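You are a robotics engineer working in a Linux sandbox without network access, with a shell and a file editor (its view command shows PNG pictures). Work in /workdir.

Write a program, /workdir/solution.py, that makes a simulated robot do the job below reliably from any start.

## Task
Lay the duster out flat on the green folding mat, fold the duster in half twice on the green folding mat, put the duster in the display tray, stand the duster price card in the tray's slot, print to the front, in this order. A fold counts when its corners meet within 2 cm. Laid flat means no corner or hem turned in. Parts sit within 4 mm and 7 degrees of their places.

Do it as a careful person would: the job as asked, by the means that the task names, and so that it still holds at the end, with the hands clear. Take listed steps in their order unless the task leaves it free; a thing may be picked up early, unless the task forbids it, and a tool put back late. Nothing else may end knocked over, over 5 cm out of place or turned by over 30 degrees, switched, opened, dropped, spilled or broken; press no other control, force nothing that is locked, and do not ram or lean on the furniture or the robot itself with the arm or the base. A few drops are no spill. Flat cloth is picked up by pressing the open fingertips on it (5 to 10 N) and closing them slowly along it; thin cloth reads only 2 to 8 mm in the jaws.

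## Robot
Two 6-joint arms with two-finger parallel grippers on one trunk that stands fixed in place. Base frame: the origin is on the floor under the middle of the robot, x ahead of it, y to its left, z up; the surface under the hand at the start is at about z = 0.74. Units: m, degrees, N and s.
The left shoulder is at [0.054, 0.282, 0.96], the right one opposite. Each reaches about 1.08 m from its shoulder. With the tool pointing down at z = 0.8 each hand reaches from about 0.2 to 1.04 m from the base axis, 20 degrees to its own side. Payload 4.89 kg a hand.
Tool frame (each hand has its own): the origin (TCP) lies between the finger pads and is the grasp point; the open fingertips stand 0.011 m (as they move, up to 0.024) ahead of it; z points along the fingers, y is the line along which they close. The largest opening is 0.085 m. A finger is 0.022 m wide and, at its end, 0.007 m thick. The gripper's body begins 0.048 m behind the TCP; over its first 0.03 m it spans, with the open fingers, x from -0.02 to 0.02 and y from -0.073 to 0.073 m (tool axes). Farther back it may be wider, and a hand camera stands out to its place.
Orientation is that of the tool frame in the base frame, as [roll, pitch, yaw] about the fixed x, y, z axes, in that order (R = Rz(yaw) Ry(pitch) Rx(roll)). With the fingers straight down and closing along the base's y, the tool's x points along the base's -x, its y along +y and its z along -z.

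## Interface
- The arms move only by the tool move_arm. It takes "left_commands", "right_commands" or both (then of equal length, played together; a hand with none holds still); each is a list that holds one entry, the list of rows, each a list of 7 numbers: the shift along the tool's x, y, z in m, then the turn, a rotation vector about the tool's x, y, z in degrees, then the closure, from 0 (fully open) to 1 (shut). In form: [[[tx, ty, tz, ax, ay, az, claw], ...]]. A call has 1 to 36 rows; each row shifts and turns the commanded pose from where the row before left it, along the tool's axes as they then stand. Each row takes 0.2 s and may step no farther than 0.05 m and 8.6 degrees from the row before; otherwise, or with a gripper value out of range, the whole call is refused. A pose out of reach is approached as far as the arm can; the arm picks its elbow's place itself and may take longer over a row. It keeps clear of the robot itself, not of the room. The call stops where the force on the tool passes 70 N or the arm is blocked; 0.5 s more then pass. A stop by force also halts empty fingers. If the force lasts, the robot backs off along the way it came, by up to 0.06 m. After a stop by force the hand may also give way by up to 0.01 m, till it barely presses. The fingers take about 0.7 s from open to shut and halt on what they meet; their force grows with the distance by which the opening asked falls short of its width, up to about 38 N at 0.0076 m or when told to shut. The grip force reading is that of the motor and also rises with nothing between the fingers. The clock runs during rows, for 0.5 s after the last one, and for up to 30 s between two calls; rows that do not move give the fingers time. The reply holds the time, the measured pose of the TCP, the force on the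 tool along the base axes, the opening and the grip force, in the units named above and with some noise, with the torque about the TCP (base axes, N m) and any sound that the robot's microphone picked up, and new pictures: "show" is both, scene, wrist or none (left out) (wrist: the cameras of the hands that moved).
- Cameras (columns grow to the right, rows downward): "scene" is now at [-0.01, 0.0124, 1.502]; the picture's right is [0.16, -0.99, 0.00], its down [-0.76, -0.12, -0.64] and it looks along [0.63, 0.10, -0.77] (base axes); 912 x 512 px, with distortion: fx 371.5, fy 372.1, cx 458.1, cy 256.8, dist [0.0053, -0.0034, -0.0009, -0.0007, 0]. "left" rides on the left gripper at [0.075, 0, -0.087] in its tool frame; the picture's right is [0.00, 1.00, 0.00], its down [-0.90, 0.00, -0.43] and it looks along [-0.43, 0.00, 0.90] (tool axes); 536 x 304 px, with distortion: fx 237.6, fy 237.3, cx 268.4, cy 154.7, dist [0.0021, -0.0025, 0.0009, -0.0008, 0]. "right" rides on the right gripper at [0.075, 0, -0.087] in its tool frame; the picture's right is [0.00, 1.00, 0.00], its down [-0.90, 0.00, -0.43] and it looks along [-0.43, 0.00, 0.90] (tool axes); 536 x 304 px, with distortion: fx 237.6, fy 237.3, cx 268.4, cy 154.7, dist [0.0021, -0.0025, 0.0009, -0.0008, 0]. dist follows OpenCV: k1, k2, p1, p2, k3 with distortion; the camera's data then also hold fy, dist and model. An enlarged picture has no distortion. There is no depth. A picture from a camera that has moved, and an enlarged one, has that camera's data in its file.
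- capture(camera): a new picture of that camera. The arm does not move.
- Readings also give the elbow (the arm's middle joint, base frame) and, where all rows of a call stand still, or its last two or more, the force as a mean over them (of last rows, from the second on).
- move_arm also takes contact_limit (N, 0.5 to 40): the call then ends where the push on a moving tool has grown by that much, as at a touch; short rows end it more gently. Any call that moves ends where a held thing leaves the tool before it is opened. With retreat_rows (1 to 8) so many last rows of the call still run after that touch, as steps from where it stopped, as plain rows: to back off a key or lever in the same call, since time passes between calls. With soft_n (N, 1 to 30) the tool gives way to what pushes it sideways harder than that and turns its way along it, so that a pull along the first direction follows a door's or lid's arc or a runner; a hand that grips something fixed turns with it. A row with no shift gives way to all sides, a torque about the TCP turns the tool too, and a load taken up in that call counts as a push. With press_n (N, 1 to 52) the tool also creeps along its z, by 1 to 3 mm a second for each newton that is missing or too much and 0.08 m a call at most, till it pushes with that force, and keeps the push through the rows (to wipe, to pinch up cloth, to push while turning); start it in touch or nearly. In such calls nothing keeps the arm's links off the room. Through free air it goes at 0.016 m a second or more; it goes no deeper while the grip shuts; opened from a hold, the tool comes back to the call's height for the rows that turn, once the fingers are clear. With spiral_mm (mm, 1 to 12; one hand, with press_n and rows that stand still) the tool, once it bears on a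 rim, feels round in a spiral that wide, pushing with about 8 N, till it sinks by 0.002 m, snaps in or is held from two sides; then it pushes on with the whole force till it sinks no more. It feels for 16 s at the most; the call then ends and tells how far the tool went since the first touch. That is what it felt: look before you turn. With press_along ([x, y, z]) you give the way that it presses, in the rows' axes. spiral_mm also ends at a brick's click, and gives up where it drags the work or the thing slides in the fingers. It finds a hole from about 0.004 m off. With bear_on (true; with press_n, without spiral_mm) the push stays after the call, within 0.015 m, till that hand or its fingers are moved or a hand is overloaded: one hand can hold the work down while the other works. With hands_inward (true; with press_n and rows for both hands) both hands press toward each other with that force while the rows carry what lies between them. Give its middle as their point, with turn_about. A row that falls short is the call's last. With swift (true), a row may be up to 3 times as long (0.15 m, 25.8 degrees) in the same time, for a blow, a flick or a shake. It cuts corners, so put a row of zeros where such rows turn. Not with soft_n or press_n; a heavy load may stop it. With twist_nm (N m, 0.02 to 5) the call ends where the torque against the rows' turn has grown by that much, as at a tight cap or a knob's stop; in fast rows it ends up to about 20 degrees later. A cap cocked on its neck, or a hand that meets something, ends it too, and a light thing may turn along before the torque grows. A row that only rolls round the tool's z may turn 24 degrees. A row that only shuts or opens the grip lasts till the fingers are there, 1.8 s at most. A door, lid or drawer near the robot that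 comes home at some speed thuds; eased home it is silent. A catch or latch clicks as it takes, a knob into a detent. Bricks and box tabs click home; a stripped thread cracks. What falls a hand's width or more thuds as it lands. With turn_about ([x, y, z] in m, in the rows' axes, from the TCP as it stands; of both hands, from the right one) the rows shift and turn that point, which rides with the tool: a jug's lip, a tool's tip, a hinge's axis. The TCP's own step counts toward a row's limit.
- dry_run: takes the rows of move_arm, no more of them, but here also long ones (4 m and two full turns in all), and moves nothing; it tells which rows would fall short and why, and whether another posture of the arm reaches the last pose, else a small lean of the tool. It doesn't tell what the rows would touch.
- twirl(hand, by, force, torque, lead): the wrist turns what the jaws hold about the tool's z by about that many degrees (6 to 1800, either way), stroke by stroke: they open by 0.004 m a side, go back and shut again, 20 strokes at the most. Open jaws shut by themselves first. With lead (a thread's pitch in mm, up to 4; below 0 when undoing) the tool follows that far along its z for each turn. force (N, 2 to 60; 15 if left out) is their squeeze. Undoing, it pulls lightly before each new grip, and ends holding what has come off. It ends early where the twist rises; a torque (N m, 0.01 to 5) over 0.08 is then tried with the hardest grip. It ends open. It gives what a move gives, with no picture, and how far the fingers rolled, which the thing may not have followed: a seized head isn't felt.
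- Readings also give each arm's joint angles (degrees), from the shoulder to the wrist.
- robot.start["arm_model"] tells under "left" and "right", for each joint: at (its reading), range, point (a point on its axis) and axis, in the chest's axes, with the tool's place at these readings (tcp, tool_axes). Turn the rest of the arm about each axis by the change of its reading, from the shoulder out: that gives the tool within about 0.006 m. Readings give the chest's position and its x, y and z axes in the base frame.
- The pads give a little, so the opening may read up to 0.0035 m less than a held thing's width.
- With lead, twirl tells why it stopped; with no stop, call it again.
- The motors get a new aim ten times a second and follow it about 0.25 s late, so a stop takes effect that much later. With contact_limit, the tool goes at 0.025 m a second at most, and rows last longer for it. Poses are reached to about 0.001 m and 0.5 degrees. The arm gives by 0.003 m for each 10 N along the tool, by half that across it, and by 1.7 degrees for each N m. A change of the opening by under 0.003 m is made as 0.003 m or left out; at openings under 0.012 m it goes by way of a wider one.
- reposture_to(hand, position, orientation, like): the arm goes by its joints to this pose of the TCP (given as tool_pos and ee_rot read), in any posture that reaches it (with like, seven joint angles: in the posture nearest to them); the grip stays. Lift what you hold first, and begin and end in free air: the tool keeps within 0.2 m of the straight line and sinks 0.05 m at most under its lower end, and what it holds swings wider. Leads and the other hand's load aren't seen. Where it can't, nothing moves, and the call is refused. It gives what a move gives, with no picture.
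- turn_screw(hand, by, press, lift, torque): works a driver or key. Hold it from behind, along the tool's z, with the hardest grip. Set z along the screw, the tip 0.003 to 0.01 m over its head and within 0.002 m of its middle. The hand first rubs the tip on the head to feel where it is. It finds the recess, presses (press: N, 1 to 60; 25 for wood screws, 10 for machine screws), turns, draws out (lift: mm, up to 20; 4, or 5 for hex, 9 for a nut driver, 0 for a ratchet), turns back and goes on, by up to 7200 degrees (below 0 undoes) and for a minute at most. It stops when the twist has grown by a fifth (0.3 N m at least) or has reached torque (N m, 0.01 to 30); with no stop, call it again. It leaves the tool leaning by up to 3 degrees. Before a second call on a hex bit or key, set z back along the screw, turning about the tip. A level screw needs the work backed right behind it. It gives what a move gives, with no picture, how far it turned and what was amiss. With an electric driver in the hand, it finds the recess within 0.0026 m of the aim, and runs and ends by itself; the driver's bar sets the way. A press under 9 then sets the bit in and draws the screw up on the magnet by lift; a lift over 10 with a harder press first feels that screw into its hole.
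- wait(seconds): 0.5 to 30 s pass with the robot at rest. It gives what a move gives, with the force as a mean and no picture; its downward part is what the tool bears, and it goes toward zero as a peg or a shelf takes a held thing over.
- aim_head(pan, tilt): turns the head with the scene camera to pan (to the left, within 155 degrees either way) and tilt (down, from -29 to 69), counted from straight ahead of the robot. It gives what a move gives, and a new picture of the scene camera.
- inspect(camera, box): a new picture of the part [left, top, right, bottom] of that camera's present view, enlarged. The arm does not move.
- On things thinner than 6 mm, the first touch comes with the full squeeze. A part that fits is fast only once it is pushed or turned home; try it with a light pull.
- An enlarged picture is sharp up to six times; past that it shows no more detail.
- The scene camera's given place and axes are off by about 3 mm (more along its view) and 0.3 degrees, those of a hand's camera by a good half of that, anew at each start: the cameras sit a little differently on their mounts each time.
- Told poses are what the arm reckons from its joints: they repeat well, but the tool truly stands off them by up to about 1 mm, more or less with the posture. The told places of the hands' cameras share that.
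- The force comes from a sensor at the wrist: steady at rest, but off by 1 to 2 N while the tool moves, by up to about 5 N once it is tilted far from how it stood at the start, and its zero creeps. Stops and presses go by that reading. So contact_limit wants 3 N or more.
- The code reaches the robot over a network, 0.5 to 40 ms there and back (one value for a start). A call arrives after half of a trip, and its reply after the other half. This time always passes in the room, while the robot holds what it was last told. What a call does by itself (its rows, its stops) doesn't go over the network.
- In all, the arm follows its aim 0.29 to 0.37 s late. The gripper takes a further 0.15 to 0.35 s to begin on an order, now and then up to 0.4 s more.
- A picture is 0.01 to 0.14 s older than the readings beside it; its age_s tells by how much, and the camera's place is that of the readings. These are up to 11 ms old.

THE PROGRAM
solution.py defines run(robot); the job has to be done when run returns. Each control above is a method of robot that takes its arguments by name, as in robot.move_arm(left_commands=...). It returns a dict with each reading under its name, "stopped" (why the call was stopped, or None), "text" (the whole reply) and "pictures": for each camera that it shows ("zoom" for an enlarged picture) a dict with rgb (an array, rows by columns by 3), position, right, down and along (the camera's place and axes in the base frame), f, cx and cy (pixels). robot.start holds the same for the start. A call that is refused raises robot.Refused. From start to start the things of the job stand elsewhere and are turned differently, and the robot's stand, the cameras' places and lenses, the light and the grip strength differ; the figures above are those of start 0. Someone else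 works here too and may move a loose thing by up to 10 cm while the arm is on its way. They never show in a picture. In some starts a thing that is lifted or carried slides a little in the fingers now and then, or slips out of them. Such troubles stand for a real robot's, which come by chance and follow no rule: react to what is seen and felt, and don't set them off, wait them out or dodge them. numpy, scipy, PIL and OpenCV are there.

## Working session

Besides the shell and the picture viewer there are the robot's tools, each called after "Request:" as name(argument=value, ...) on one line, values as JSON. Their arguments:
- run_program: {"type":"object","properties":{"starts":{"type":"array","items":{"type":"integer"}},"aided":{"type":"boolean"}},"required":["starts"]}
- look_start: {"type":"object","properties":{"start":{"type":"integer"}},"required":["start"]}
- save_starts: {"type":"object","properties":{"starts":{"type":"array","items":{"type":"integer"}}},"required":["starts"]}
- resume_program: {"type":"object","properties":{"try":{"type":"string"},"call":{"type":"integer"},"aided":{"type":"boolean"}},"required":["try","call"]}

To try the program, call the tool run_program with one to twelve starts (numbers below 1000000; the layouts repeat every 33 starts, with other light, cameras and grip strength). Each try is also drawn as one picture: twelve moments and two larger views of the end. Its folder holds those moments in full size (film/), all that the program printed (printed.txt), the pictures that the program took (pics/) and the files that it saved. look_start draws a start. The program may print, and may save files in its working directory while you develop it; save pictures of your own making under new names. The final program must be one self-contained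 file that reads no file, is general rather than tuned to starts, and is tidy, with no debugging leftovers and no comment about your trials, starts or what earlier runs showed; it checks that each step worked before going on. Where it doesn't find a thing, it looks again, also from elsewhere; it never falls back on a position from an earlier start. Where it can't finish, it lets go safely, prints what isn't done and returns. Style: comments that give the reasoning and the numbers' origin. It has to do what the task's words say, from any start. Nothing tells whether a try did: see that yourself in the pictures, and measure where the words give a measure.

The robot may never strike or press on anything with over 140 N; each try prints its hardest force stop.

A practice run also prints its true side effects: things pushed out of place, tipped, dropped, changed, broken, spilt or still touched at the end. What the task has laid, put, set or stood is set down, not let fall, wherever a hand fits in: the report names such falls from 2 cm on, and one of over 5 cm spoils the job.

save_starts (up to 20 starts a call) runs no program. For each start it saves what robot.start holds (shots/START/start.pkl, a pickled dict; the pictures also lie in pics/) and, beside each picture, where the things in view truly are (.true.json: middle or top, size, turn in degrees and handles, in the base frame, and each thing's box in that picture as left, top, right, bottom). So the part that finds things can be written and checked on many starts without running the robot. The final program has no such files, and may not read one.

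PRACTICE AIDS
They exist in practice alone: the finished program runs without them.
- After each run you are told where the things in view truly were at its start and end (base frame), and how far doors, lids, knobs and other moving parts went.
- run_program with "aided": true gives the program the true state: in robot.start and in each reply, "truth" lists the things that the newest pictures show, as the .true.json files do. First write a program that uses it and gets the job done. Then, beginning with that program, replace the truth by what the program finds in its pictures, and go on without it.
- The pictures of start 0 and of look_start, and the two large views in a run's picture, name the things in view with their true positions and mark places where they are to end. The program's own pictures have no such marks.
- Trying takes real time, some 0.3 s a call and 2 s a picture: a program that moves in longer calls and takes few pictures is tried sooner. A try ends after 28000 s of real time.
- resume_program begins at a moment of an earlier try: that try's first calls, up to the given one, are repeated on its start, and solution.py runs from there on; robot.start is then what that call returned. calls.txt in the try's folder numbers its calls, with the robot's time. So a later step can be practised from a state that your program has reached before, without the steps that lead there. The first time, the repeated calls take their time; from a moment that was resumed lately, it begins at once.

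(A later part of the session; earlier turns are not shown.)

```bash
cd /workdir; cat src/a3.py src/a4.py
```

```text
DUSTER = 0.317       # its side
CHECK = 0.059        # the pitch of its five red lines each way; the outer ones run 0.04 m from the hems
CLOTH = 0.002        # the height of one layer
# Corners and hems are counted round from the front left; hem k runs from corner k to the next.
CORNERS = np.array([(-1, -1, 0), (1, -1, 0), (1, 1, 0), (-1, 1, 0)]) * DUSTER / 2
FRONT, RIGHT, BACK, LEFT = range(4)
Corner = namedtuple('Corner', 'at inward merit')


def line_through(places):
    """A point of the best line, its direction from the first place to the last, and the scatter about it."""
    middle = places.mean(0)
    _, spread, directions = np.linalg.svd(places - middle, full_matrices=False)
    return middle, directions[0] * np.sign(directions[0] @ (places[-1] - places[0])), spread[1] / len(places) ** 0.5


class Duster:
    """The duster as one patch shows it."""

    def __init__(self, patch, mask):
        self.patch, self.mask = patch, mask
        self.stripes = patch.stripes() * ndimage.binary_erosion(mask, iterations=2)
        self.cells = patch.places[mask]
        self.middle, self.area = self.cells.mean(0), mask.sum() * patch.pitch ** 2
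        rim = ndimage.gaussian_filter1d(patch.outline(mask), 1.5, axis=0, mode='wrap')
        way = np.r_[0, np.cumsum(np.linalg.norm(np.diff(rim, axis=0), axis=1))]
        self.rim = np.stack([np.interp(np.arange(0, way[-1], 0.002), way, c) for c in rim.T], 1)     # every 2 mm

    def inward(self, place, radius=0.04):
        near = np.linalg.norm(self.cells - place, axis=1) < radius
        return unit(level(self.cells[near].mean(0) - place))

    def corner(self, k):
        """A true corner is square, has straight hems, and a red line meets each hem some 0.04 m from it."""
        tip = self.rim[k]
        hems = [line_through(self.rim.take(k + side * np.arange(3, 21), axis=0, mode='wrap')) for side in (-1, 1)]
        a, b = hems[0][1], hems[1][1]
        angle = np.degrees(np.arccos(np.clip(a @ b, -1, 1)))
        blunt = max(abs(across(d) @ (tip - p)) for p, d, _ in hems)
        shape = np.exp(-((angle - 92) / 35) ** 2 - ((hems[0][2] + hems[1][2]) / 0.003) ** 2 - (blunt / 0.007) ** 2)
        reach, run = np.linspace(0.031, 0.043, 13)[:, None, None], np.linspace(0.005, 0.04, 18)[:, None]
        check = min(self.patch.sample(self.stripes, tip + reach * p + run * q).mean(1).max() for p, q in ((a, b), (b, a)))
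        return Corner(tip, self.inward(tip), shape * (0.4 + 0.6 * min(check / 0.08, 1)))

    def corners(self):
        """Every place where the outline juts out, with its merit (0 to 1) as a corner of the cloth."""
        jut = np.linalg.norm(self.rim - (np.roll(self.rim, 10, 0) + np.roll(self.rim, -10, 0)) / 2, axis=1)
        outside = self.patch.sample(ndimage.uniform_filter(self.mask.astype(float), int(0.03 / self.patch.pitch)), self.rim) < 0.46
        peaks = (jut == ndimage.maximum_filter1d(jut, 17, mode='wrap')) & (jut > 0.004) & outside
        return [self.corner(k) for k in np.flatnonzero(peaks)]

    def handles(self):
        """The two places, from left to right, that are most likely the ends of one hem."""
        def worth(pair):
            a, b = pair
            span, line = norm(b.at - a.at), unit(b.at - a.at)
            one_sided = abs(np.sign((self.cells - a.at) @ across(line)).mean())
            return (a.merit + b.merit + 0.4 * one_sided + 8 * min(span, 0.3) - 30 * max(span - DUSTER - 0.02, 0)
                    - 1.5 * (1 - line[0]))
        corners = self.corners()
        return max(((a, b) for a in corners for b in corners if b.at[0] > a.at[0]), key=worth)

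    def square(self):
        """Where the duster would lie if it were flat, going by the turn and the phase of its check."""
        weights = (self.stripes[self.mask] - 0.04).clip(0)
        cells, weights = self.cells[weights > 0], weights[weights > 0]

        def wave(turn):
            return weights @ np.exp(2j * np.pi * (cells @ toward(turn)) / CHECK)
        turn = max(np.arange(-45., 45), key=lambda turn: abs(wave(turn)) + abs(wave(turn + 90)))
        middle = ZERO
        for along in (turn, turn + 90):
            seen = self.rim @ toward(along)
            line = np.angle(wave(along)) * CHECK / (2 * np.pi)
            middle = middle + toward(along) * (line + CHECK * round(((seen.min() + seen.max()) / 2 - line) / CHECK))
        return Thing(middle, turn)

    def ends(self, turn):
        """The outline's farthest places along the diagonals, in the order of CORNERS, and how far each side bows."""
        picks = [np.argmax(self.rim @ toward(turn + bearing(corner))) for corner in CORNERS]
        ends, bows = self.rim[picks], []
        for a, b in zip(picks, np.roll(picks, -1)):
            arcs = [np.arange(p, p + (q - p) % len(self.rim) + 1) for p, q in ((a, b), (b, a))]
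            side = self.rim.take(min(arcs, key=len), axis=0, mode='wrap')
            bows.append(np.abs((side - self.rim[a]) @ across(unit(self.rim[b] - self.rim[a]))).max())
        return ends, np.array(bows)

    def offset(self, view, place):
        """How far outline and check round place lie, in a close view, from where they were seen; None if gone."""
        close = Patch([view], point(*place[:2], CLOTH), 0.05)
        cloth = ndimage.binary_closing(np.pad(close.yellowish(), 3, 'edge'), iterations=2)[3:-3, 3:-3]
        now = np.dstack([cloth, 2 * close.stripes() * cloth]).astype(np.float32)
        then = np.dstack([self.patch.sample(image, close.places) for image in (self.mask, 2 * self.stripes)])
        now, then = (cv2.GaussianBlur(image, (0, 0), 1.5) for image in (now, then))
        play = 16       # mm
        misfit = cv2.matchTemplate(now, then[play:-play, play:-play], cv2.TM_SQDIFF) / (101 - 2 * play) ** 2
        shifts = np.moveaxis(np.mgrid[-play:play + 1, -play:play + 1], 0, -1)[..., ::-1]
        best = np.unravel_index(np.argmin(misfit + 1e-5 * (shifts ** 2).sum(-1)), misfit.shape)
        print('  offset', shifts[best], round(float(misfit[best]), 3))  #D
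        return shifts[best] @ close.steps if misfit[best] < 0.1 else None


def find_duster(patch):
    mask = patch.piece(patch.yellowish(), 0.004, 0.67, 0.93)
    return None if mask is None else Duster(patch, mask)


# ---------------------------------------------------------------- looking round, and the hands' basic moves

Grasp = namedtuple('Grasp', 'spot heading lean swing', defaults=(ZERO, 0.))


def pair(middle, line, span):
    """Two places on a line that runs from the left hand to the right one."""
    return {h: middle + SIDE[h] * line * span / 2 for h in HANDS}


class Hands(Arms):
    def __init__(self, robot):
        super().__init__(robot)
        self.tray = self.stand = None
        self.mount = {}      # each hand's camera in its tool frame
        for h in HANDS:
            view = View(robot.start['pictures'][h], self)
            view.eye, view.axes = (view.eye - self.at(h)) @ self.tool(h), view.axes @ self.tool(h)
            self.mount[h] = view

    def zoom(self, hand, places):
        """An enlarged view of these places from the hand's camera."""
        camera = self.mount[hand]
        at = camera.pixels((np.asarray(places) - self.at(hand)) @ self.tool(hand))
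        size = np.array(camera.rgb.shape[1::-1])
        low = np.clip(at.min(0), 0, size - 20)
        high = np.clip(at.max(0), low + 20, size)
        picture = self.robot.inspect(camera=hand, box=[int(x) for x in (*low, *high)])['pictures']['zoom']
        keep(self, picture)  #D
        return View(picture, self)

    def shown(self, hand):
        keep(self, self.now['pictures'][hand])  #D
        return View(self.now['pictures'][hand], self)

    def set_frame(self, middle, turn):
        self.origin = self.origin + self.frame @ middle
        self.frame = self.frame @ Rotation.from_euler('z', turn, degrees=True).as_matrix()

    def find_work(self):
        """Sets the work frame on the mat: x toward the tray, y away from the table's front."""
        picture = self.robot.start['pictures']['scene']
        for pan in (0, -35, 35, -70, 70, None):
            mat = find_mat(View(picture, self), point(0.65, 0), (0.6, 1.0))
            if mat or pan is None:
                break
            # The hands may be in the way, so they are drawn back before the head looks round.
            self.move({h: [Pose(point(0.35, -SIDE[h] * 0.5, 0.35), -SIDE[h] * 30)] for h in HANDS})
            picture = self.robot.aim_head(pan=pan, tilt=45)['pictures']['scene']
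        if not mat:
            raise Setback('the green mat is nowhere to be seen')
        self.set_frame(*mat)
        self.near, self.far = sorted(HANDS, key=lambda h: norm(self.base(h)))
        self.look_out(show='wrist')
        mat = find_mat(self.shown(self.near), ZERO, 0.5)
        print('mat', mat)  #D
        if mat and norm(mat[0]) < 0.03:
            self.set_frame(*mat)

    def facing(self, hand, place):
        """The side of the mat that the hand looks along when it looks away from its shoulder."""
        return 90 * round(bearing(place - self.base(hand)) / 90)

    def look_out(self, **options):
        """One hand goes high over the mat and the other over the tray's side of it, leaning clear of the first."""
        mat, side = point(0, 0.01), point(0.33, 0.07)
        lean = ZERO if self.far == 'right' else 25 * Y
        self.move({self.near: [self.gaze(self.near, mat, 0.58, self.facing(self.near, mat))],
                   self.far: [self.gaze(self.far, side, 0.48, self.facing(self.far, side), lean)]},
                  opening=JAW, rest=1, **options)

    def survey(self):
        """Finds the duster, and notes where tray and card stand are now."""
        self.look_out()
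        beside = [self.zoom(self.far, box((0.12, 0.5), (-0.25, 0.35), (0,)))]
        self.tray = find_tray(beside, point(0.33, 0)) or self.tray
        self.stand = find_stand(beside, point(0.33, 0.1)) or self.stand
        # Two halves, one after the other along the picture's short side, give about 1 mm a pixel.
        along = toward(self.facing(self.near, ZERO))
        views = [self.zoom(self.near, placed(box(part, (-0.25, 0.25), (0,)), Thing(ZERO, bearing(along))))
                 for part in ((-0.24, 0.04), (0.03, 0.33))]
        duster = find_duster(Patch(views, point(0, 0.03, CLOTH), 0.32))
        seen(self, duster, views)  #D
        if duster is None:
            raise Setback('the duster is not on the mat')
        return duster

    def clearance(self, pose, opening):
        """The hand's distance from tray, card and stand, and from the goods beyond the mat's other side."""
        middles, radii = hand_balls(pose, opening)
        blocks = [(Thing(point(-0.46, 0), 0), point(0.2, 0.6, 0.11))]
        if self.tray:
            slot = Thing(placed(SLOT_BACK * Y, self.tray), self.tray.turn)
            blocks += [(Thing(placed(0.108 * toward(a), self.tray), self.tray.turn + a), point(0.003, 0.11, RIM))
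                       for a in (0, 90, 180, 270)] + [(slot, point(0.055, 0.006, SLOT_TOP))]
        if self.stand:
            blocks += [(self.stand, point(0.06, 0.025, STAND_TOP)), (self.stand, point(0.05, 0.003, CARD_TOP))]
        gaps = []
        for thing, half in blocks:
            along = toward(thing.turn)
            outside = np.abs((middles - thing.at) @ np.array([along, across(along), UP]).T) - half
            gaps.append((np.linalg.norm(outside.clip(0), axis=1) - radii).min())
        return min(gaps)

    def stance(self, hand, grasp, opening, play=0):
        """The pose for a grasp: either way round, turned by up to play and tilted as reach and neighbours ask."""
        options = []
        for turn in np.arange(-play, play + 1, 15):
            for heading in (grasp.heading + turn, grasp.heading + turn + 180):
                for tilt in (0, 10, -10, 20, -20, 30, -30):
                    try:
                        pose = self.reach(hand, grasp.spot, heading, grasp.lean + tilt * toward(heading), opening,
                                          square=opening > 0, most=45)
                    except Setback:
                        continue
                    twist, gap = self.twist(hand, pose), self.clearance(pose, opening)
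                    if max(abs(twist), abs(twist + grasp.swing - turn)) < 155 and gap > -0.002:
                        cost = (norm(pose.lean - grasp.lean) + 0.6 * abs(turn) + 3000 * max(0.008 - gap, 0)
                                + 0.02 * abs(twist - self.twist(hand, self.pose(hand))))
                        options.append((cost, len(options), pose))
        if not options:
            raise Setback(f'the {hand} hand cannot get at the duster there')
        return min(options)[2]

    def close_in(self, duster, spots, poses, opening):
        """Hovers over the spots and looks: gives the poses as the close views correct them."""
        self.move({h: [self.reach(h, spots[h] - 0.1 * axes(p)[:, 2] + 0.01 * UP, *p[1:], opening, most=70)]
                   for h, p in poses.items()}, opening=opening, rest=1, show='wrist')
        offsets = {h: duster.offset(self.shown(h), spots[h]) for h in poses}
        if any(offset is None for offset in offsets.values()):
            raise Setback('the duster no longer lies where it was seen')
        return {h: shifted(poses[h], offsets[h]) for h in poses}

    def touch_down(self, poses, opening):
        """The last rows are short, as the arm cuts corners and the cloth may lie higher than thought."""
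        if not self.move({h: [shifted(p, z * UP) for z in (0.03, 0.01, 0)] for h, p in poses.items()}, opening=opening):
            raise Setback('a hand did not get down to the duster')

    def squeeze(self, hands, opening, force):
        """Presses the open fingertips on, shuts them in 2 s and lifts a little; gives the hands that hold nothing."""
        stopped = self.grip(hands, [opening] * 5 + list(np.linspace(opening, 0, 11)[1:]) + [0] * 3, press_n=force)
        for _ in range(2):      # a pleat that gives way between the pads ends the call early
            if stopped or max(self.width(h) for h in hands) > 0.012:
                stopped = self.grip(hands, [0] * 6, press_n=force)
        self.rise(hands, 0.012) or self.rise(hands, 0.008)
        print(' squeeze', [self.width(h) for h in hands])  #D
        return [h for h in hands if not self.holds(h)]

    def pinch(self, duster, grasps, opening, force, play=0):
        """Pinches the duster up at each grasp. After a miss the hand tries wider and farther in."""
        poses = {h: self.stance(h, grasp, opening, play) for h, grasp in grasps.items()}
        print(' stance', *[(h, round(p.heading), p.lean[:2].round()) for h, p in poses.items()])  #D
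        poses = self.close_in(duster, {h: grasp.spot for h, grasp in grasps.items()}, poses, opening)
        for _ in range(3):
            self.touch_down(poses, opening)
            empty = self.squeeze(list(poses), opening, force)
            if not empty:
                return
            poses = {h: shifted(poses[h], 0.01 * toward(grasps[h].heading) + 0.004 * UP) for h in empty}
            opening = min(opening + 0.01, 0.075)
        raise Setback('the duster could not be pinched up')

    def carry(self, stations, headings, leans=None, step=0.035, **options):
        """Takes the holding hands' fingertips through stations, each a place for every hand."""
        ways = {h: [self.reach(h, station[h], headings[h], leans[h] if leans else ZERO) for station in stations]
                for h in headings}
        arrived = self.move(ways, step, **options)
        if not all(self.holds(h) for h in headings):
            raise Setback('the duster slipped from the fingers')
        if not arrived:
            raise Setback('the hands could not follow their way')

    def tauten(self, tension, most):
        """Moves the hands apart till the cloth between them pulls with tension; gives their distance."""
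        line = unit(level(self.tips('right') - self.tips('left')))

        def pull(more):
            self.move({h: [shifted(self.pose(h), SIDE[h] * line * more / 2)] for h in HANDS}, rest=2)
            trace.append(f"{(self.tips('right') - self.tips('left')) @ line:.3f}:{(self.force('left') - self.force('right')) @ line / 2:.1f}")  #D
            return (self.force('left') - self.force('right')) @ line / 2
        # The readings' zero creeps, so it is taken anew where giving slack no longer lowers them.
        zero = (self.force('left') - self.force('right')) @ line / 2
        for _ in range(4):
            if zero < 0.8:
                break
            before, zero = zero, pull(-0.008)
            if before - zero < 0.5:
                break
        felt = 0.
        for _ in range(16):
            span = (self.tips('right') - self.tips('left')) @ line
            if abs(felt - tension) < 0.8 or (felt < tension and span > most):
                break
            more = 0.01 if felt < 0.4 else 0.004 if felt < tension else -min(0.001 * (1 + felt - tension), 0.01)
            felt = pull(more) - zero
        print(' taut', round(zero, 1), *trace); trace.clear()  #D
        return span

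    def let_go(self, hands, opening):
        self.grip(hands, [opening] * 3)
        self.rise(hands, 0.09)

    def stroke(self, poses, ways, force, opening=0.):
        """Presses the fingertips on the cloth and draws them along ways, at 0.03 m a second."""
        self.touch_down(poses, opening)
        count = int(max(norm(way) for way in ways.values()) / 0.006) + 2
        rows = {}
        for h, way in ways.items():
            shift = way @ self.tool(h)
            # Rows that all but stand still give the pressure time to build, and the arm time to arrive.
            rows[h] = [[*step, 0, 0, 0, 1 - opening / JAW] for step in
                       [unit(shift) * 0.0002] * 5 + [shift / count] * count + [unit(shift) * 0.0002] * 2]
        self.send(rows, press_n=force)
        self.rise(poses, 0.05)
```

```bash
cd /workdir; cat src/a5.py dev/log.py dev/c4.py dev/c5h.py dev/c5.py
```

```text
# ---------------------------------------------------------------- laying the duster out

class Layer(Hands):
    def take_corners(self, duster, corners, trailing):
        """Pinches two corners and lifts them; gives the hands' distance, and their headings for the cloth to trail that way."""
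        grasps = {}
        for h, corner in zip(HANDS, corners):
            inward = duster.inward(corner)
            swing = wrap(bearing(trailing - SIDE[h] * X) - bearing(inward))
            grasps[h] = Grasp(corner + 0.016 * inward, bearing(inward), ZERO, swing)
        self.pinch(duster, grasps, 0.065, 5, play=30)
        now = {h: self.pose(h).heading for h in HANDS}
        self.carry([{h: self.tips(h) + 0.06 * UP for h in HANDS}], now)
        headings = {h: g.heading + g.swing + 180 * round(wrap(now[h] - g.heading) / 180) for h, g in grasps.items()}
        return min(norm(self.tips('right') - self.tips('left')) - 0.005, 0.275), headings

    def draw_up(self, duster, corners):
        """Hangs the duster by two corners in front of the table and draws it up over the edge onto the mat."""
        span, headings = self.take_corners(duster, corners, -Y)
        self.carry([pair(point(0, y, z), X, span) for y, z in ((-0.05, 0.33), (-0.28, 0.35))], headings, step=0.04, rest=2)
        span = self.tauten(2.5, 0.32)
        self.carry([pair(point(0, y, z), X, span) for y, z in ((-0.28, 0.06), (-0.15, 0.03))], headings, step=0.04)
        self.carry([pair(point(0, y, z), X, span) for y, z in ((0.105, 0.025), (0.135, 0.002))], headings,
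                   {h: 30 * Y for h in HANDS}, step=0.03)
        self.let_go(HANDS, 0.05)

    def draw_off(self, duster, corners):
        """Hangs the duster by its front corners over the mat and trails it down till they overhang the table."""
        span, headings = self.take_corners(duster, corners, Y)
        self.carry([pair(point(0, y, z), X, span) for y, z in ((-0.02, 0.24), (0.11, 0.35))], headings, step=0.04, rest=2)
        span = self.tauten(2.5, 0.32)
        self.carry([pair(point(0, y, z), X, span) for y, z in ((0.02, 0.25), (-0.08, 0.13), (-0.17, 0.03), (-0.255, 0.005))],
                   headings, step=0.03)
        self.let_go(HANDS, 0.05)

    def finger(self, hand, spot, way):
        """The pose of the shut fingers on spot in which they can go the whole way."""
        far = max(spot, spot + way, key=lambda place: norm(level(place - self.base(hand))))
        return shifted(self.stance(hand, Grasp(far, self.pose(hand).heading), 0, 45), spot - far)

    def drag(self, spots, ways, force=4):
        poses = {h: self.finger(h, point(*spots[h][:2], 0.003), ways[h]) for h in spots}
        self.move({h: [self.reach(h, point(*spots[h][:2], 0.07), *p[1:])] for h, p in poses.items()}, opening=0)
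        self.stroke(poses, ways, force)

    def pull_by(self, hem, ends, square, target):
        """Slides the duster from square to target with a finger near each end of its leading hem."""
        leading = sorted((ends[hem], ends[(hem + 1) % 4]), key=lambda end: end @ (X + Y))
        line = unit(leading[1] - leading[0])
        inward = across(line) * np.sign((square.at - leading[0]) @ across(line))
        spots = {h: level(end) + 0.025 * (inward - SIDE[h] * line) for h, end in zip(HANDS, leading)}
        moved = Thing(target.at, target.turn - square.turn)
        self.drag(spots, {h: placed(spot - square.at, moved) - spot for h, spot in spots.items()})

    def nearer(self, place):
        return min(HANDS, key=lambda h: norm(level(place - self.base(h))))

    def flick_out(self, hem, inward):
        """Turns out a tucked-under edge; hem is where it ought to lie.

        Jaws that half close along the edge raise it in an arch, and the tuck hangs down. When they open
        again on their way inward, the tuck catches on the mat and is bent out."""
        hand = self.nearer(hem)
        pose = self.stance(hand, Grasp(level(hem) + 0.047 * inward + CLOTH * UP, bearing(inward)), 0.075, 15)
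        self.move({hand: [shifted(pose, 0.07 * UP)]}, opening=0.075)
        self.touch_down({hand: pose}, 0.075)
        step = 0.004 * inward @ self.tool(hand)
        arch = [([0.0004 * (-1) ** k, 0, 0], opening) for k, opening in
                enumerate([0.075] * 5 + list(np.linspace(0.075, 0.025, 8)) + [0.025] * 3)]
        brush = [(step, opening) for opening in list(np.linspace(0.025, 0.075, 8)) + [0.075] * 3]
        self.send({hand: [[*shift, 0, 0, 0, 1 - opening / JAW] for shift, opening in arch + brush]}, press_n=5)
        self.rise([hand], 0.06)


import builtins, time, pickle, traceback
np.set_printoptions(precision=3, suppress=True, linewidth=200)
trace = []; STORE = []; TRUTH = {}; T0 = time.time()
def print(*a):
    with open('log.txt', 'a') as f: builtins.print(*a, file=f)
def truth(rep):
    t = rep.get('truth') or []
    if isinstance(t, dict): t = t['things']
    return {x['name']: x for x in t}
class Spy:
    def __init__(s, r): s.r = r; s.start = r.start; s.Refused = r.Refused; s.calls = 0; TRUTH.update(truth(r.start))
    def __getattr__(s, n):
        def call(**k):
            rep = getattr(s.r, n)(**k); s.calls += 1; TRUTH.update(truth(rep)); return rep
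        return call
def keep(s, pic, tag=''):
    STORE.append(dict(pic=pic, frame=(s.origin, s.frame), truth=dict(TRUTH), t=s.now['t'], tag=tag, now={k: v for k, v in s.now.items() if k not in ('pictures', 'truth', 'text')}))
def seen(s, d, views):
    for k in (1, 2): STORE[-k]['tag'] = 'survey%d' % (2 - k)
    STORE[-3]['tag'] = 'beside'
    t = TRUTH.get('duster'); out = []
    if t:
        o = s.local(t['own_corners']); out = ['open', t['lies_open'], 'top', round(t['top_z'] - 0.742, 3), *(o * 1000).round().astype(int), (np.linalg.norm(o - np.roll(o, 1, 0), axis=1) * 1000).round().astype(int)]
    print('SURVEY', len(STORE), 'call', s.robot.calls, 't', s.now['t'], 'area', d and round(d.area / DUSTER ** 2, 3), *out)
def finish(s):
    pickle.dump(STORE, open('data.pkl', 'wb')); print('END t', s.now['t'], 'real', round(time.time() - T0))
def resumed(cls, robot, run):
    """dev: state of an earlier try"""
    now = robot.start; n = int(run.split('start')[-1]); spy = Spy(robot)
    spy.start = pickle.load(open('/workdir/shots/%d/start.pkl' % (n if n < 33 else n % 33), 'rb'))
    s = cls(spy); s.now = now; s.origin, s.frame = pickle.load(open('/workdir/runs/%s/data.pkl' % run, 'rb'))[-1]['frame']
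    s.closure = {h: 1 if s.width(h) < 0.009 else float(np.clip(1 - s.width(h) / JAW, 0, 1)) for h in HANDS}
    s.near, s.far = sorted(HANDS, key=lambda h: norm(s.base(h)))
    return s
def rate(d):
    sq = d.square(); ends, bows = d.ends(sq.turn); sides = np.linalg.norm(np.roll(ends, -1, 0) - ends, axis=1)
    miss = np.linalg.norm((placed(CORNERS, sq) - ends)[:, :2], axis=1)
    print(' rate', (sq.at[:2] * 1000).round(), sq.turn, 'sides', (sides * 1000).round(), 'diag', [round(1000 * norm(ends[k] - ends[k + 2])) for k in (0, 1)], 'bows', (bows * 1000).round(), 'miss', (miss * 1000).round())
    return sq, ends, sides
def diag(s, tag=''):
    o = s.local(TRUTH['duster']['own_corners']); print('  TRUE', tag, *(o * 1000).round().astype(int), (np.linalg.norm(o - np.roll(o, -1, 0), axis=1) * 1000).round().astype(int), [round(1000 * norm(o[k] - o[k + 2])) for k in (0, 1)])
def rate(d):
    sq = d.square(); ends, bows = d.ends(sq.turn); sides = np.linalg.norm(np.roll(ends, -1, 0) - ends, axis=1)
    miss = np.linalg.norm(placed(CORNERS, sq) - level_all(ends), axis=1)
    print(' rate', (sq.at[:2] * 1000).round(), sq.turn, 'sides', (sides * 1000).round(), 'diag', [round(1000 * norm(ends[k] - ends[k + 2])) for k in (0, 1)], 'bows', (bows * 1000).round(), 'miss', (miss * 1000).round())
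    return sq, ends, sides
def level_all(a): return a * [1, 1, 0]
def go(s, d):
    s.draw_up(d, [c.at for c in d.handles()]); d = s.survey(); sq, ends, sides = rate(d)
    if sides[FRONT] < 0.305:
        s.pull_by(RIGHT, ends, sq, Thing(point(0.045, sq.at[1]), sq.turn * 0.3)); d = s.survey(); sq, ends, sides = rate(d)
    s.draw_off(d, ends[:2]); d = s.survey(); sq, ends, sides = rate(d)
    line = unit(ends[2] - ends[3]); sq = Thing(level(ends[2] + ends[3]) / 2 - across(line) * DUSTER / 2, bearing(line))
    s.pull_by(BACK, ends, sq, Thing(ZERO, 0)); d = s.survey(); rate(d)
def run(robot):
    s = Layer(Spy(robot))
    try:
        s.find_work(); d = s.survey(); go(s, d)
    except Exception as e:
        print('FAIL', traceback.format_exc()[-300:])
    finish(s)
RUN = '032_start17'
def peek(s, tag):
    s.robot.inspect(camera='scene', box=[380, 150, 560, 300]); o = s.local(TRUTH['duster']['own_corners'])
    print(tag, (o[3] * 1000).round(), 'tips', (s.tips('left') * 1000).round(), 'sides', round(1000 * norm(o[3] - o[0])), round(1000 * norm(o[3] - o[2])), s.width('left'))
    return level(o[3])
def closeup(s, c, tag):
    s.move({'left': [s.gaze('left', c, 0.2, 135)]}, opening=JAW, rest=1); s.zoom('left', c + box((-0.045, 0.045), (-0.045, 0.045), (0,))); STORE[-1]['tag'] = tag; return peek(s, tag)
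def rub(s, h, spot, ways, force, heading=135):
    p = s.reach(h, spot + 0.003 * UP, heading); s.move({h: [shifted(p, 0.06 * UP)]}, opening=0); s.touch_down({h: p}, 0)
    rows = [[0.0002, 0, 0, 0, 0, 0, 1]] * 5
    for way in ways:
        n = int(norm(way) / 0.005) + 1; rows += [[*(way @ s.tool(h) / n), 0, 0, 0, 1]] * n + [[0.0002, 0, 0, 0, 0, 0, 1]] * 2
    s.send({h: rows}, press_n=force); s.rise([h], 0.04)
def run(robot):
    s = resumed(Layer, robot, RUN)
    try: go(s)
    except Exception as e: print('FAIL', traceback.format_exc()[-600:])
    finish(s)
RUN = '032_start26'
def go(s):
    d = s.survey(); sq, ends, sides = rate(d); c = placed(CORNERS, sq)[0]
    s.flick_out(c, unit(X + Y)); d = s.survey(); sq2, ends, sides = rate(d)
    e = level(ends[0]); s.drag({'left': e + 0.014 * unit(X + Y)}, {'left': c - e}); d = s.survey(); rate(d)
    q = c + 0.08 * Y; s.flick_out(q, X); d = s.survey(); rate(d)
    e = d.rim[np.argmin(np.linalg.norm((d.rim - q) * [1, 3, 0], axis=1))]; s.drag({'left': e + 0.014 * X}, {'left': level(q - e)}); d = s.survey(); rate(d)
```

```bash
cd /workdir; cat dev/d7.py; echo ------; cat dev/e18.py
```

```text
class Dev7(Dev6):
    def drape(s,c,e,w,n,got,leans,z0=0.,op=0.04,low=0.008,roll=0):
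        at=lambda x,z:s.pair(c+e*x+(z+z0)*UP,w,n)
        s.carry([at(0.01,0.155),at(0.05,0.115),at(0.11,0.06)],got,leans,step=0.02)
        s.carry([at(0.155,0.022),at(0.178,low)],got,{h:leans[h]+e*roll for h in HANDS},step=0.02)
        s.grip(HANDS,[op]*3); s.move({h:[s.raised(h,0.1)] for h in HANDS}); s.park()
    def mid1(s,stag,op=0.055,F=7,d=0.014,u0=-0.01,vc=-0.02,T=2,roll=15):
        eu,ev=s.eu,s.ev; oc=s.oc; a=(oc[0]+oc[3])/2; b=(oc[1]+oc[2])/2; n=unit(level(b-a)); hd={h:bearing(-SIDE[h]*n) for h in HANDS}
        end={h:bearing(-SIDE[h]*ev) for h in HANDS}; off=np.cross(UP,n)*stag/2
        got=s.take({'left':a+n*d+off,'right':b-n*d+off},hd,op=op,F=F,end=end); w=np.linalg.norm(s.tips('left')-s.tips('right')); c=s.F((a+b)/2)
        s.carry([s.pair(c+0.185*UP,w,n)],got,step=0.025); w=s.taut2(T,w+0.02); turn=wrap(bearing(ev)-bearing(n)); c1=s.W(u0,vc)
        ways={h:[s.reach(h,s.pair(c+(c1-c)*t+0.185*UP,w,spin(n,turn*t))[h],got[h]+turn*t) for t in np.linspace(0,1,7)[1:]] for h in HANDS}
        s.move(ways,step=0.025,carrying=True,rest=3); got={h:got[h]+turn for h in HANDS}; w=s.taut2(T,w+0.01)
        s.drape(c1,eu,w,ev,got,{h:0*eu for h in HANDS},roll=-roll); s.snap('fold1'); s.gaps((3,0),(2,1))
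    def pinch2(s,spec,F):
        # spec: hand -> (point, heading, lean, opening, shift while closing)
        out={}
        for h,(P,hd,le,op,sh,z) in spec.items():
            out[h]=on_tips(s.F(P,z),s.head(h,P,hd),le,op)
        up=lambda h,z:out[h]._replace(at=out[h].at+z*UP)
        s.move({h:[up(h,0.08)] for h in spec})
        s.send({h:[[0]*6+[1-spec[h][3]/JAW]]*2 for h in spec})
        s.move({h:[up(h,0.025),up(h,0.008),up(h,0)] for h in spec})
        rows={}
        for h,(P,hd,le,op,sh,z) in spec.items():
            d=s.tool(h).T@sh/10; w=lambda k:np.array([0.0003*(-1)**k,0,0])
            rows[h]=[[*w(k),0,0,0,1-op/JAW] for k in range(6)]+[[*(w(k)+d*(k>0)),0,0,0,1-op*max(0,1-(k+1)/10)/JAW] for k in range(11)]+[[*w(k+1),0,0,0,1] for k in range(3)]
        st=s.send(rows,press_n=F)
        if st or max(s.width(h) for h in spec)>0.016: print('again',st,[s.width(h) for h in spec]); s.grip(list(spec),[0]*6,press_n=F)
        w0=[s.width(h) for h in spec]; z=[round(float(s.U(s.tips(h))[2]),4) for h in spec]
        s.move({h:[s.raised(h,0.012)] for h in spec}); print('pinch2',w0,z,[s.width(h) for h in spec])
        if not all(s.holds(h) for h in spec): raise Stop('pinch2')
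        return {h:out[h].heading for h in spec}
    def card(s):
        h='right'; s.move({h:[on_tips(s.W(0.3,0.1,0.2),bearing(-s.eu))]},opening=0.03,show='wrist')
        c=truth(s.now)['duster price card']; ce=np.array(c['centre']); t=truth(robot0.start)['tray']; slot=np.array(t['top'])+s.ev*0.115; slot[2]=0.79
        top=np.array([ce[0],ce[1],0.818]); hd=c['yaw']+180; p=on_tips(top-0.02*UP,hd)
        s.move({h:[p._replace(at=p.at+0.05*UP)]},show='wrist',rest=2); s.move({h:[p]},step=0.02); s.grip([h],[0.015,0.005,0,0,0]); print('card',s.width(h),s.force(h))
        s.move({h:[s.raised(h,0.07)]},step=0.015,carrying=True,show='wrist',rest=2); print('lifted',s.width(h),s.force(h),truth(s.now).get('duster price card'))
        q=on_tips(slot+0.052*UP,bearing(-s.eu)); s.move({h:[q._replace(at=q.at+0.025*UP),q._replace(at=q.at+0.006*UP)]},step=0.02,carrying=True,show='wrist',rest=2)
        s.robot.inspect(camera=h,box=[168,40,368,240]); print('over',truth(s.now).get('duster price card'),slot)
        s.move({h:[q._replace(at=q.at-0.04*UP)]},step=0.003,contact_limit=4,carrying=True,show='wrist'); print('depth',round(q.at[2]-s.at(h)[2],4),s.force(h),s.now['stopped'])
        s.grip([h],[0.02]*3); s.move({h:[s.raised(h,0.08)]},show='wrist',rest=2); print('end',truth(s.now).get('duster price card'))
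------
V=[(12,20,5,0.055,7),(12,10,4,0.055,7),(12,30,6,0.055,7),(16,20,7,0.055,7),(16,10,5,0.055,7),(16,0,-9,0.055,7),
   (8,20,3,0.055,7),(20,20,8,0.055,7),(12,20,5,0.045,10),(16,20,7,0.065,7),(24,10,2,0.055,7),(12,20,7,0.055,4)]
def go(s,k):
    eu,ev=s.eu,s.ev; stag,a,e_,op,F=V[k]; print(k,V[k],'re',k%3)
    s.flat(); s.mid1(0,roll=20)
    oc=s.oc; A=(oc[0]+oc[1])/2; B=(oc[2]+oc[3])/2; m=unit(level(oc[1]+oc[2]-oc[0]-oc[3])); n=-np.cross(UP,m)
    g=n*(stag/1000-(B-A)@n); s.slide({'left':[B+n*0.022,B+n*0.022+g]},{'left':bearing(n)},F=3,z=0.005,opening=op,pace=0.003); s.park(); s.snap('stag'); s.gaps((3,0),(2,1))
    oc=s.oc; A=(oc[0]+oc[1])/2; apex=0.158+(stag/2000 if k%2 else 0)
    L=(A+n*(e_/1000+0.011*np.cos(np.radians(a))),bearing(n),n*a,op,0*n,0.002); ar=20 if a<15 else 10
    got=s.pinch2({'left':L,'right':(A+n*(apex-0.018),bearing(-n),-n*ar,0.055,0*n,0.005)},F)
    w=np.linalg.norm(s.tips('left')-s.tips('right')); c=s.F((s.tips('left')+s.tips('right'))/2); le={'left':n*max(a,14),'right':-n*14}
    s.carry([s.pair(c+0.06*UP,w,n)],got,le,step=0.02,show='wrist'); w=s.taut2(1.2,w+0.015)
    c1=s.W(s.U(c)[0],0.085); s.carry([s.pair(c+0.185*UP,w,n),s.pair(c1+0.185*UP,w,eu)],got,le,step=0.025,rest=3); s.snap('hang'); print('w',round(w,3),[s.width(h) for h in HANDS])
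    s.drape(c1,-ev,w,eu,got,le,low=0.012,roll=-20); s.snap('fold2'); s.gaps((3,0),(2,0),(1,0))
    if s.spread()>0.05: return
    a=s.hull(-eu-ev); b=s.hull(eu-ev); cs=np.array(s.d['corners']); print('hull',s.U(a),s.U(b)); P={'left':a,'right':b}; r=k%3; le={h:-SIDE[h]*eu*14 for h in HANDS}
    if r==0: spec={h:(P[h]-SIDE[h]*eu*0.02+ev*0.0,bearing(-SIDE[h]*eu),le[h]+ev*10,0.045,ev*0.022,0.004) for h in HANDS}
    if r==1: spec={h:(P[h]+unit(ev-SIDE[h]*eu)*0.022,bearing(ev-SIDE[h]*eu),unit(ev-SIDE[h]*eu)*12,0.075,0*ev,0.004) for h in HANDS}
    if r==2: spec={h:(P[h]-SIDE[h]*eu*0.02+ev*0.008,bearing(-SIDE[h]*eu),le[h]+ev*15,0.045,0*ev,0.004) for h in HANDS}
    got=s.pinch2(spec,7)
    w=np.linalg.norm(s.tips('left')-s.tips('right')); c=s.F((s.tips('left')+s.tips('right'))/2); c1=s.W(0.339,0.035)
    s.carry([s.pair(c+ev*x+z*UP,w) for x,z in((0.03,0.08),(0.08,0.16),(0.1,0.22))]+[s.pair(c1-ev*0.02+0.22*UP,w)],got,le,step=0.025); w=s.taut2(1,w+0.01); s.snap('lifted',s.W(0.3,0))
    s.carry([s.pair(c1-ev*0.01+0.17*UP,w)],got,le,step=0.02)
    s.drape(c1,-ev,w,eu,got,le,low=0.014,op=0.03); s.snap('tray',s.W(0.3,0)); s.gaps((3,0),(2,0),(1,0))
def run(robot):
    global robot0; robot0=robot
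    s=Dev7(robot); t=time.time(); k=variant(robot)
    try: go(s,k)
    except Stop as e:
        print('STOPPED',e); s.grip(HANDS,[0.04]*3); s.move({h:[s.raised(h,0.1)] for h in HANDS}); s.park(); s.snap('end')
    print('t',s.now['t'],'real',round(time.time()-t))
```

```bash
cd /workdir; cat dev/c1.py; echo ------; cat dev/c2.py; echo -----; cat dev/v4.py dev/v6.py dev/data.py; ls runs; nproc; free -g
```

```text
import pickle
class Col(Arms):
    def view(s,cam): return View(s.now['pictures'][cam],s)
    def zoom(s,cam,places,tag):
        pose=s.pose(cam); T=axes(pose); pic=s.robot.start['pictures'][cam]
        v=View(pic,s); v.eye=pose.at+T@CAMERA; v.axes=np.array([[0,1,0],[-0.903,0,-0.429],[-0.429,0,0.903]])@T.T
        p=v.pixels(np.array(places)); lo=np.maximum(p.min(0),0); hi=np.minimum(p.max(0),pic['rgb'].shape[1::-1])
        z=s.robot.inspect(camera=cam,box=[int(lo[0]),int(lo[1]),int(hi[0]),int(hi[1])])
        s.keep(tag,z,'zoom'); return z
    def keep(s,tag,rep,cam):
        s.data[tag]=dict(pic=rep['pictures'][cam],truth=truth(rep),now={k:v for k,v in s.now.items() if k not in('pictures','truth','text')}); print(tag,rep['pictures'][cam]['rgb'].shape,s.now['t'])
def sq(c,h,hy=None): return [c+point(a*h,b*(hy or h)) for a in(-1,1) for b in(-1,1)]
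def run(robot):
    s=Col(robot); s.data={}; T=truth(robot.start); m=T['green folding mat']; s.origin=np.array(m['top']); s.frame=Rotation.from_euler('z',m['yaw'],degrees=True).as_matrix()
    s.data['frame']=(s.origin,s.frame); t0=time.time()
    try: go(s,T,m)
    except Exception as e: print('SETBACK',repr(e))
    pickle.dump(s.data,open('data.pkl','wb')); print('t',s.now['t'],round(time.time()-t0))
def go(s,T,m):
    g=s.gaze('left',ZERO,0.58,90); print('gaze',g)
    s.move({'left':[g],'right':[on_tips(point(0.36,0.05,0.3),180)]},rest=2,show='wrist',opening=JAW); s.keep('survey',s.now,'left'); T.update(truth(s.now))
    s.zoom('left',sq(ZERO,0.25),'surveyzoom'); s.zoom('left',sq(point(0.3,0.07),0.17,0.24),'trayzoom')
    d=T['duster']; oc=s.local(d['own_corners']); c=s.local(d['centre']); W={}
    for h,i in(('left',3),('right',2)):
        if h=='left' and s.base('left')[0]>0.5: continue
        hd=bearing(c-oc[i])
        if abs(s.twist(h,Pose(oc[i],hd)))>150: hd+=180
        W[h]=[s.reach(h,level(oc[i])+unit(level(c-oc[i]))*0.016+0.11*UP,hd,opening=0.065,square=True)]
    s.move(W,opening=0.065,rest=2,show='wrist')
    for h in W: s.keep('close'+h,s.now,h)
    h='right'; cd=T['duster price card']; ce=s.local(cd['centre']); hd=cd['yaw']-m['yaw']+180; top=point(ce[0],ce[1],0.076)
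    eye=s.gaze('left',point(0.339,0.06,0.07),0.30,90,Y*38); print('eye',eye)
    s.move({h:[on_tips(s.tips(h)+0.06*UP,s.pose(h).heading),on_tips(top+0.05*UP,hd)],'left':[shifted(s.pose('left'),0.1*UP),eye]},opening=0.04,rest=2,show='wrist'); s.keep('card',s.now,h); s.keep('cardL',s.now,'left'); T.update(truth(s.now))
    s.zoom(h,sq(top,0.07),'cardzoom')
    cd=T['duster price card']; ce=s.local(cd['centre']); top=point(ce[0],ce[1],0.076); p=on_tips(top-0.022*UP,hd)
    s.move({h:[shifted(p,0.03*UP),p]},step=0.02,opening=0.03); s.grip([h],[0.015,0.005,0,0,0]); print('card',s.width(h))
    s.rise([h],0.075,step=0.015); slot=s.local(T['tray']['top'])+Y*0.116; slot[2]=0.048; q=on_tips(slot+0.05*UP,180)
    s.move({h:[shifted(q,0.025*UP+0.012*Y),shifted(q,0.004*UP+0.012*Y)]},step=0.02,rest=3); s.zoom(h,sq(slot,0.065,0.04),'beside')
    s.move({h:[shifted(q,0.004*UP)]},step=0.02,rest=3,show='wrist'); s.keep('over',s.now,h)
    s.zoom('left',[slot+point(a*0.075,0,z) for a in(-1,1) for z in(-0.025,0.085)],'face')
    for k,o in enumerate([0,0.7,-0.7,1.4,-1.4]):
        if k: s.move({h:[shifted(q,0.002*UP+Y*o/1000)]},rest=2)
        s.zoom(h,sq(slot,0.065,0.04),f'slot{k}')
        s.move({h:[shifted(q,-0.022*UP+Y*o/1000)]},step=0.003,contact_limit=3.5); dep=q.at[2]-s.at(h)[2]; print('tap',o,round(dep,4),(s.at(h)-q.at)*1000,s.pose(h).heading,s.force(h))
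        s.data[f'slot{k}']['dep']=dep
        if dep>0.01: break
    s.grip([h],[0.02]*3); s.rise([h],0.08,rest=2); z=s.zoom('left',[slot+point(a*0.075,0,z) for a in(-1,1) for z in(-0.025,0.085)],'end'); print(truth(z).get('duster price card'))
------
class Job(Hands):
    def lay(self, duster, ends, edge):
        a, b = ends
        line = unit(b.at - a.at); ahead = Y * np.sign((a.at - duster.middle) @ across(line))
        grasps = {}
        for h, c in zip(HANDS, ends):
            swing = wrap(bearing(-ahead - SIDE[h] * X) - bearing(c.inward))
            grasps[h] = Grasp(c.at + 0.016 * c.inward, bearing(c.inward), ZERO, swing)
        print('LAY', a.at, round(a.merit, 2), b.at, round(b.merit, 2), ahead[1], 'edge', edge)
        self.pinch(duster, grasps, 0.065, 5, play=30)
        now = {h: self.pose(h).heading for h in HANDS}
        end = {h: grasps[h].heading + grasps[h].swing + 180 * round(wrap(now[h] - grasps[h].heading) / 180) for h in HANDS}
        span = min(norm(self.tips('right') - self.tips('left')), 0.26)
        self.carry([{h: self.tips(h) + 0.06 * UP for h in HANDS}], now)
        at = lambda v, z: pair(v * ahead + z * UP, X, span)
        v0 = -0.28 if edge else -0.2
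        self.carry([at(-0.03, 0.3), at(v0, 0.35)], end, step=0.04, rest=2)
        span = self.tauten(2.5, 0.32)
        if edge: self.carry([at(-0.28, 0.06), at(-0.15, 0.03)], end, step=0.04)
        else: self.carry([at(-0.19, 0.315), at(-0.15, 0.265), at(-0.07, 0.16), at(0.02, 0.06)], end, step=0.03)
        self.carry([at(0.105, 0.025), at(0.135, 0.002)], end, {h: ahead * 30 for h in HANDS}, step=0.03)
        self.let_go(HANDS, 0.05)
def ends_at(d, sign):
    cs = d.corners()
    return [max(cs, key=lambda c: c.at @ point(SIDE[h], sign) + 0.03 * c.merit) for h in HANDS]
def run(robot):
    s = Job(Spy(robot)); k = int(round(robot.start['left_tool_pos'][0] * 1e4)) % 2
    try:
        s.find_work(); d = s.survey()
        s.lay(d, d.handles(), k == 0); d = s.survey()
        s.lay(d, ends_at(d, -1), False); d = s.survey()
        s.lay(d, ends_at(d, 1), k == 1); d = s.survey()
    except Exception as e:
        print('FAIL', traceback.format_exc()[-500:])
    finish(s)
-----
from v2 import *
def store(d): return pickle.load(open(d+'/data.pkl','rb')) if os.path.exists(d+'/data.pkl') else []
def surveys(d):
    S=store(d); out=[]
    for k,e in enumerate(S):
        if e['tag']=='survey0':
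            F=Fr(e['frame']); out.append(([View(e['pic'],F),View(S[k+1]['pic'],F)],S[k+1]['truth'].get('duster'),F,e['t']))
    return out
def plain(v,t,F,half=0.21,pitch=0.0016,c=ZERO):
    P=Patch(v,point(c[0],c[1],0.002),half,pitch,X,-Y); im=np.ascontiguousarray(np.clip(P.rgb[...,::-1]*1.3,0,255).astype(np.uint8))
    px=lambda q:tuple(int(round(x)) for x in (q-P.corner)@np.linalg.pinv(P.steps))
    if t:
        for k,p in enumerate(F.local(t['own_corners'])): cv2.circle(im,px(v[0].moved(p,0.002*UP,UP)),4,(255,0,0) if p[2]<0.006 else (0,0,255),1)
    return im
if __name__=='__main__':
    n=sys.argv[1]; ks=[int(x) for x in sys.argv[2].split(',')] if sys.argv[2]!='all' else None; cols=int(sys.argv[3]); sel=[int(x) for x in sys.argv[4].split(',')] if len(sys.argv)>4 and sys.argv[4]!='all' else None
    pitch=float(sys.argv[5]) if len(sys.argv)>5 else 0.0016
    ims=[];nm=[]
    for d in runs(n):
        s=int(d.split('start')[-1])
        if sel and s not in sel: continue
        Q=surveys(d)
        for k in (ks or range(len(Q))):
            if -len(Q)<=k<len(Q): v,t,F,tt=Q[k]; ims.append(plain(v,t,F,pitch=pitch)); nm.append(f'{s}/{k} '+(str(t['lies_open']) if t else ''))
            else: ims.append(np.zeros((10,10,3),np.uint8)); nm.append('')
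    mont(ims,cols,'/workdir/view/v.png',nm)
from v4 import *
# v6 RUNDIR idx,... cols [height]: raw kept pictures
S=store('/workdir/runs/'+sys.argv[1]); ks=[int(x) for x in sys.argv[2].split(',')] if sys.argv[2]!='all' else range(len(S)); H=int(sys.argv[4]) if len(sys.argv)>4 else 300
ims=[]
for k in ks:
    im=np.ascontiguousarray(np.clip(S[k]['pic']['rgb'][...,::-1]*1.3,0,255).astype(np.uint8)); f=min(H/im.shape[0],1.6*H/im.shape[1]); ims.append(cv2.resize(im,None,fx=f,fy=f,interpolation=cv2.INTER_AREA))
mont(ims,int(sys.argv[3]),'/workdir/view/v.png',[f"{k} {S[k]['tag']}" for k in ks])
import sys,pickle; sys.path.insert(0,'/workdir/dev')
from last import *
def src(*names):
    g={}
    exec('\n'.join(open(f'/workdir/src/{n}.py').read() for n in names),g); return g
class Fr:
    def __init__(s,f): s.origin,s.frame=f
    def local(s,p): return (np.asarray(p,float)-s.origin)@s.frame
def collected(ns=(26,27,28,29)):
    R={}
    for n in ns:
        for d in runs(n):
            if os.path.exists(d+'/data.pkl'): R[int(d.split('start')[-1])]=pickle.load(open(d+'/data.pkl','rb'))
    return dict(sorted(R.items()))
003_start1
004_start1
005_start1
006_start1
007_start1
008_start0
008_start1
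008_start2
010_start132
010_start165
010_start198
010_start231
010_start264
010_start297
010_start33
010_start330
010_start363
010_start396
010_start66
010_start99
011_start132
011_start165
011_start198
011_start231
011_start264
011_start297
011_start33
011_start330
011_start363
011_start396
011_start66
011_start99
012_start132
012_start165
012_start198
012_start231
012_start264
012_start297
012_start33
012_start330
012_start363
012_start396
012_start66
012_start99
013_start132
013_start165
013_start198
013_start231
013_start264
013_start297
013_start33
013_start330
013_start363
013_start396
013_start66
013_start99
014_start132
014_start165
014_start198
014_start231
014_start264
014_start297
014_start33
014_start330
014_start363
014_start396
014_start66
014_start99
015_start132
015_start165
015_start198
015_start231
015_start264
015_start33
015_start66
015_start99
016_start132
016_start165
016_start198
016_start231
016_start264
016_start297
016_start33
016_start330
016_start363
016_start396
016_start66
016_start99
017_start33
017_start66
017_start99
018_start132
018_start165
018_start198
018_start231
018_start264
018_start297
018_start33
018_start330
018_start363
018_start396
018_start66
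018_start99
019_start132
019_start165
019_start198
019_start231
019_start264
019_start297
019_start33
019_start330
019_start363
019_start396
019_start66
019_start99
020_start66
021_start66
022_start132
022_start165
022_start198
022_start231
022_start264
022_start297
022_start33
022_start330
022_start363
022_start396
022_start66
022_start99
023_start132
023_start165
023_start198
023_start231
023_start264
023_start33
023_start66
023_start99
024_start132
024_start165
024_start198
024_start231
024_start264
024_start297
024_start33
024_start330
024_start363
024_start396
024_start66
024_start99
025_start132
025_start165
025_start198
025_start231
025_start264
025_start297
025_start33
025_start330
025_start363
025_start396
025_start66
025_start99
026_start0
026_start1
026_start10
026_start2
026_start3
026_start4
026_start5
026_start6
026_start7
026_start8
026_start9
027_start11
027_start12
027_start13
027_start14
027_start15
027_start16
027_start17
027_start18
027_start19
027_start5
027_start7
027_start8
028_start20
028_start21
028_start22
028_start23
028_start24
028_start25
028_start26
028_start27
028_start28
028_start29
028_start30
028_start31
029_start1
029_start10
029_start11
029_start13
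029_start17
029_start2
029_start21
029_start32
029_start4
029_start5
029_start6
029_start9
030_start1
030_start10
030_start11
030_start17
030_start32
030_start4
030_start5
030_start9
031_start11
031_start21
031_start23
031_start30
031_start32
031_start4
031_start5
031_start9
032_start1
032_start11
032_start13
032_start17
032_start21
032_start23
032_start26
032_start30
032_start32
032_start4
032_start5
032_start9
033_start17
034_start17
035_start17
036_start17
037_start17
038_start17
039_start17
040_start17
041_start17
042_start26
2
               total        used        free      shared  buff/cache   available
Mem:               3           0           3           0           0           3
Swap:              0           0           0
```

```bash
cd /workdir; for d in runs/025_start*; do echo "== $d"; grep -v -E '^(REACH|  REACH|taut|snap)' $d/printed.txt | cut -c1-170 | head -30; done | head -150; ls runs/025_start33 runs/025_start33/pics | head -40
```

```text
== runs/025_start132
== runs/025_start165
== runs/025_start198
== runs/025_start231
== runs/025_start264
== runs/025_start297
== runs/025_start33
== runs/025_start330
== runs/025_start363
== runs/025_start396
== runs/025_start66
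== runs/025_start99
runs/025_start33:
calls.txt
film
film.png
log.txt
pics
printed.txt
solution.py

runs/025_start33/pics:
000_left.json
000_left.png
000_right.json
000_right.png
000_scene.json
000_scene.png
020_zoom.json
020_zoom.png
025_zoom.json
025_zoom.png
031_zoom.json
031_zoom.png
048_zoom.json
048_zoom.png
055_zoom.json
055_zoom.png
063_left.json
063_left.png
063_right.json
063_right.png
067_zoom.json
067_zoom.png
074_zoom.json
074_zoom.png
```

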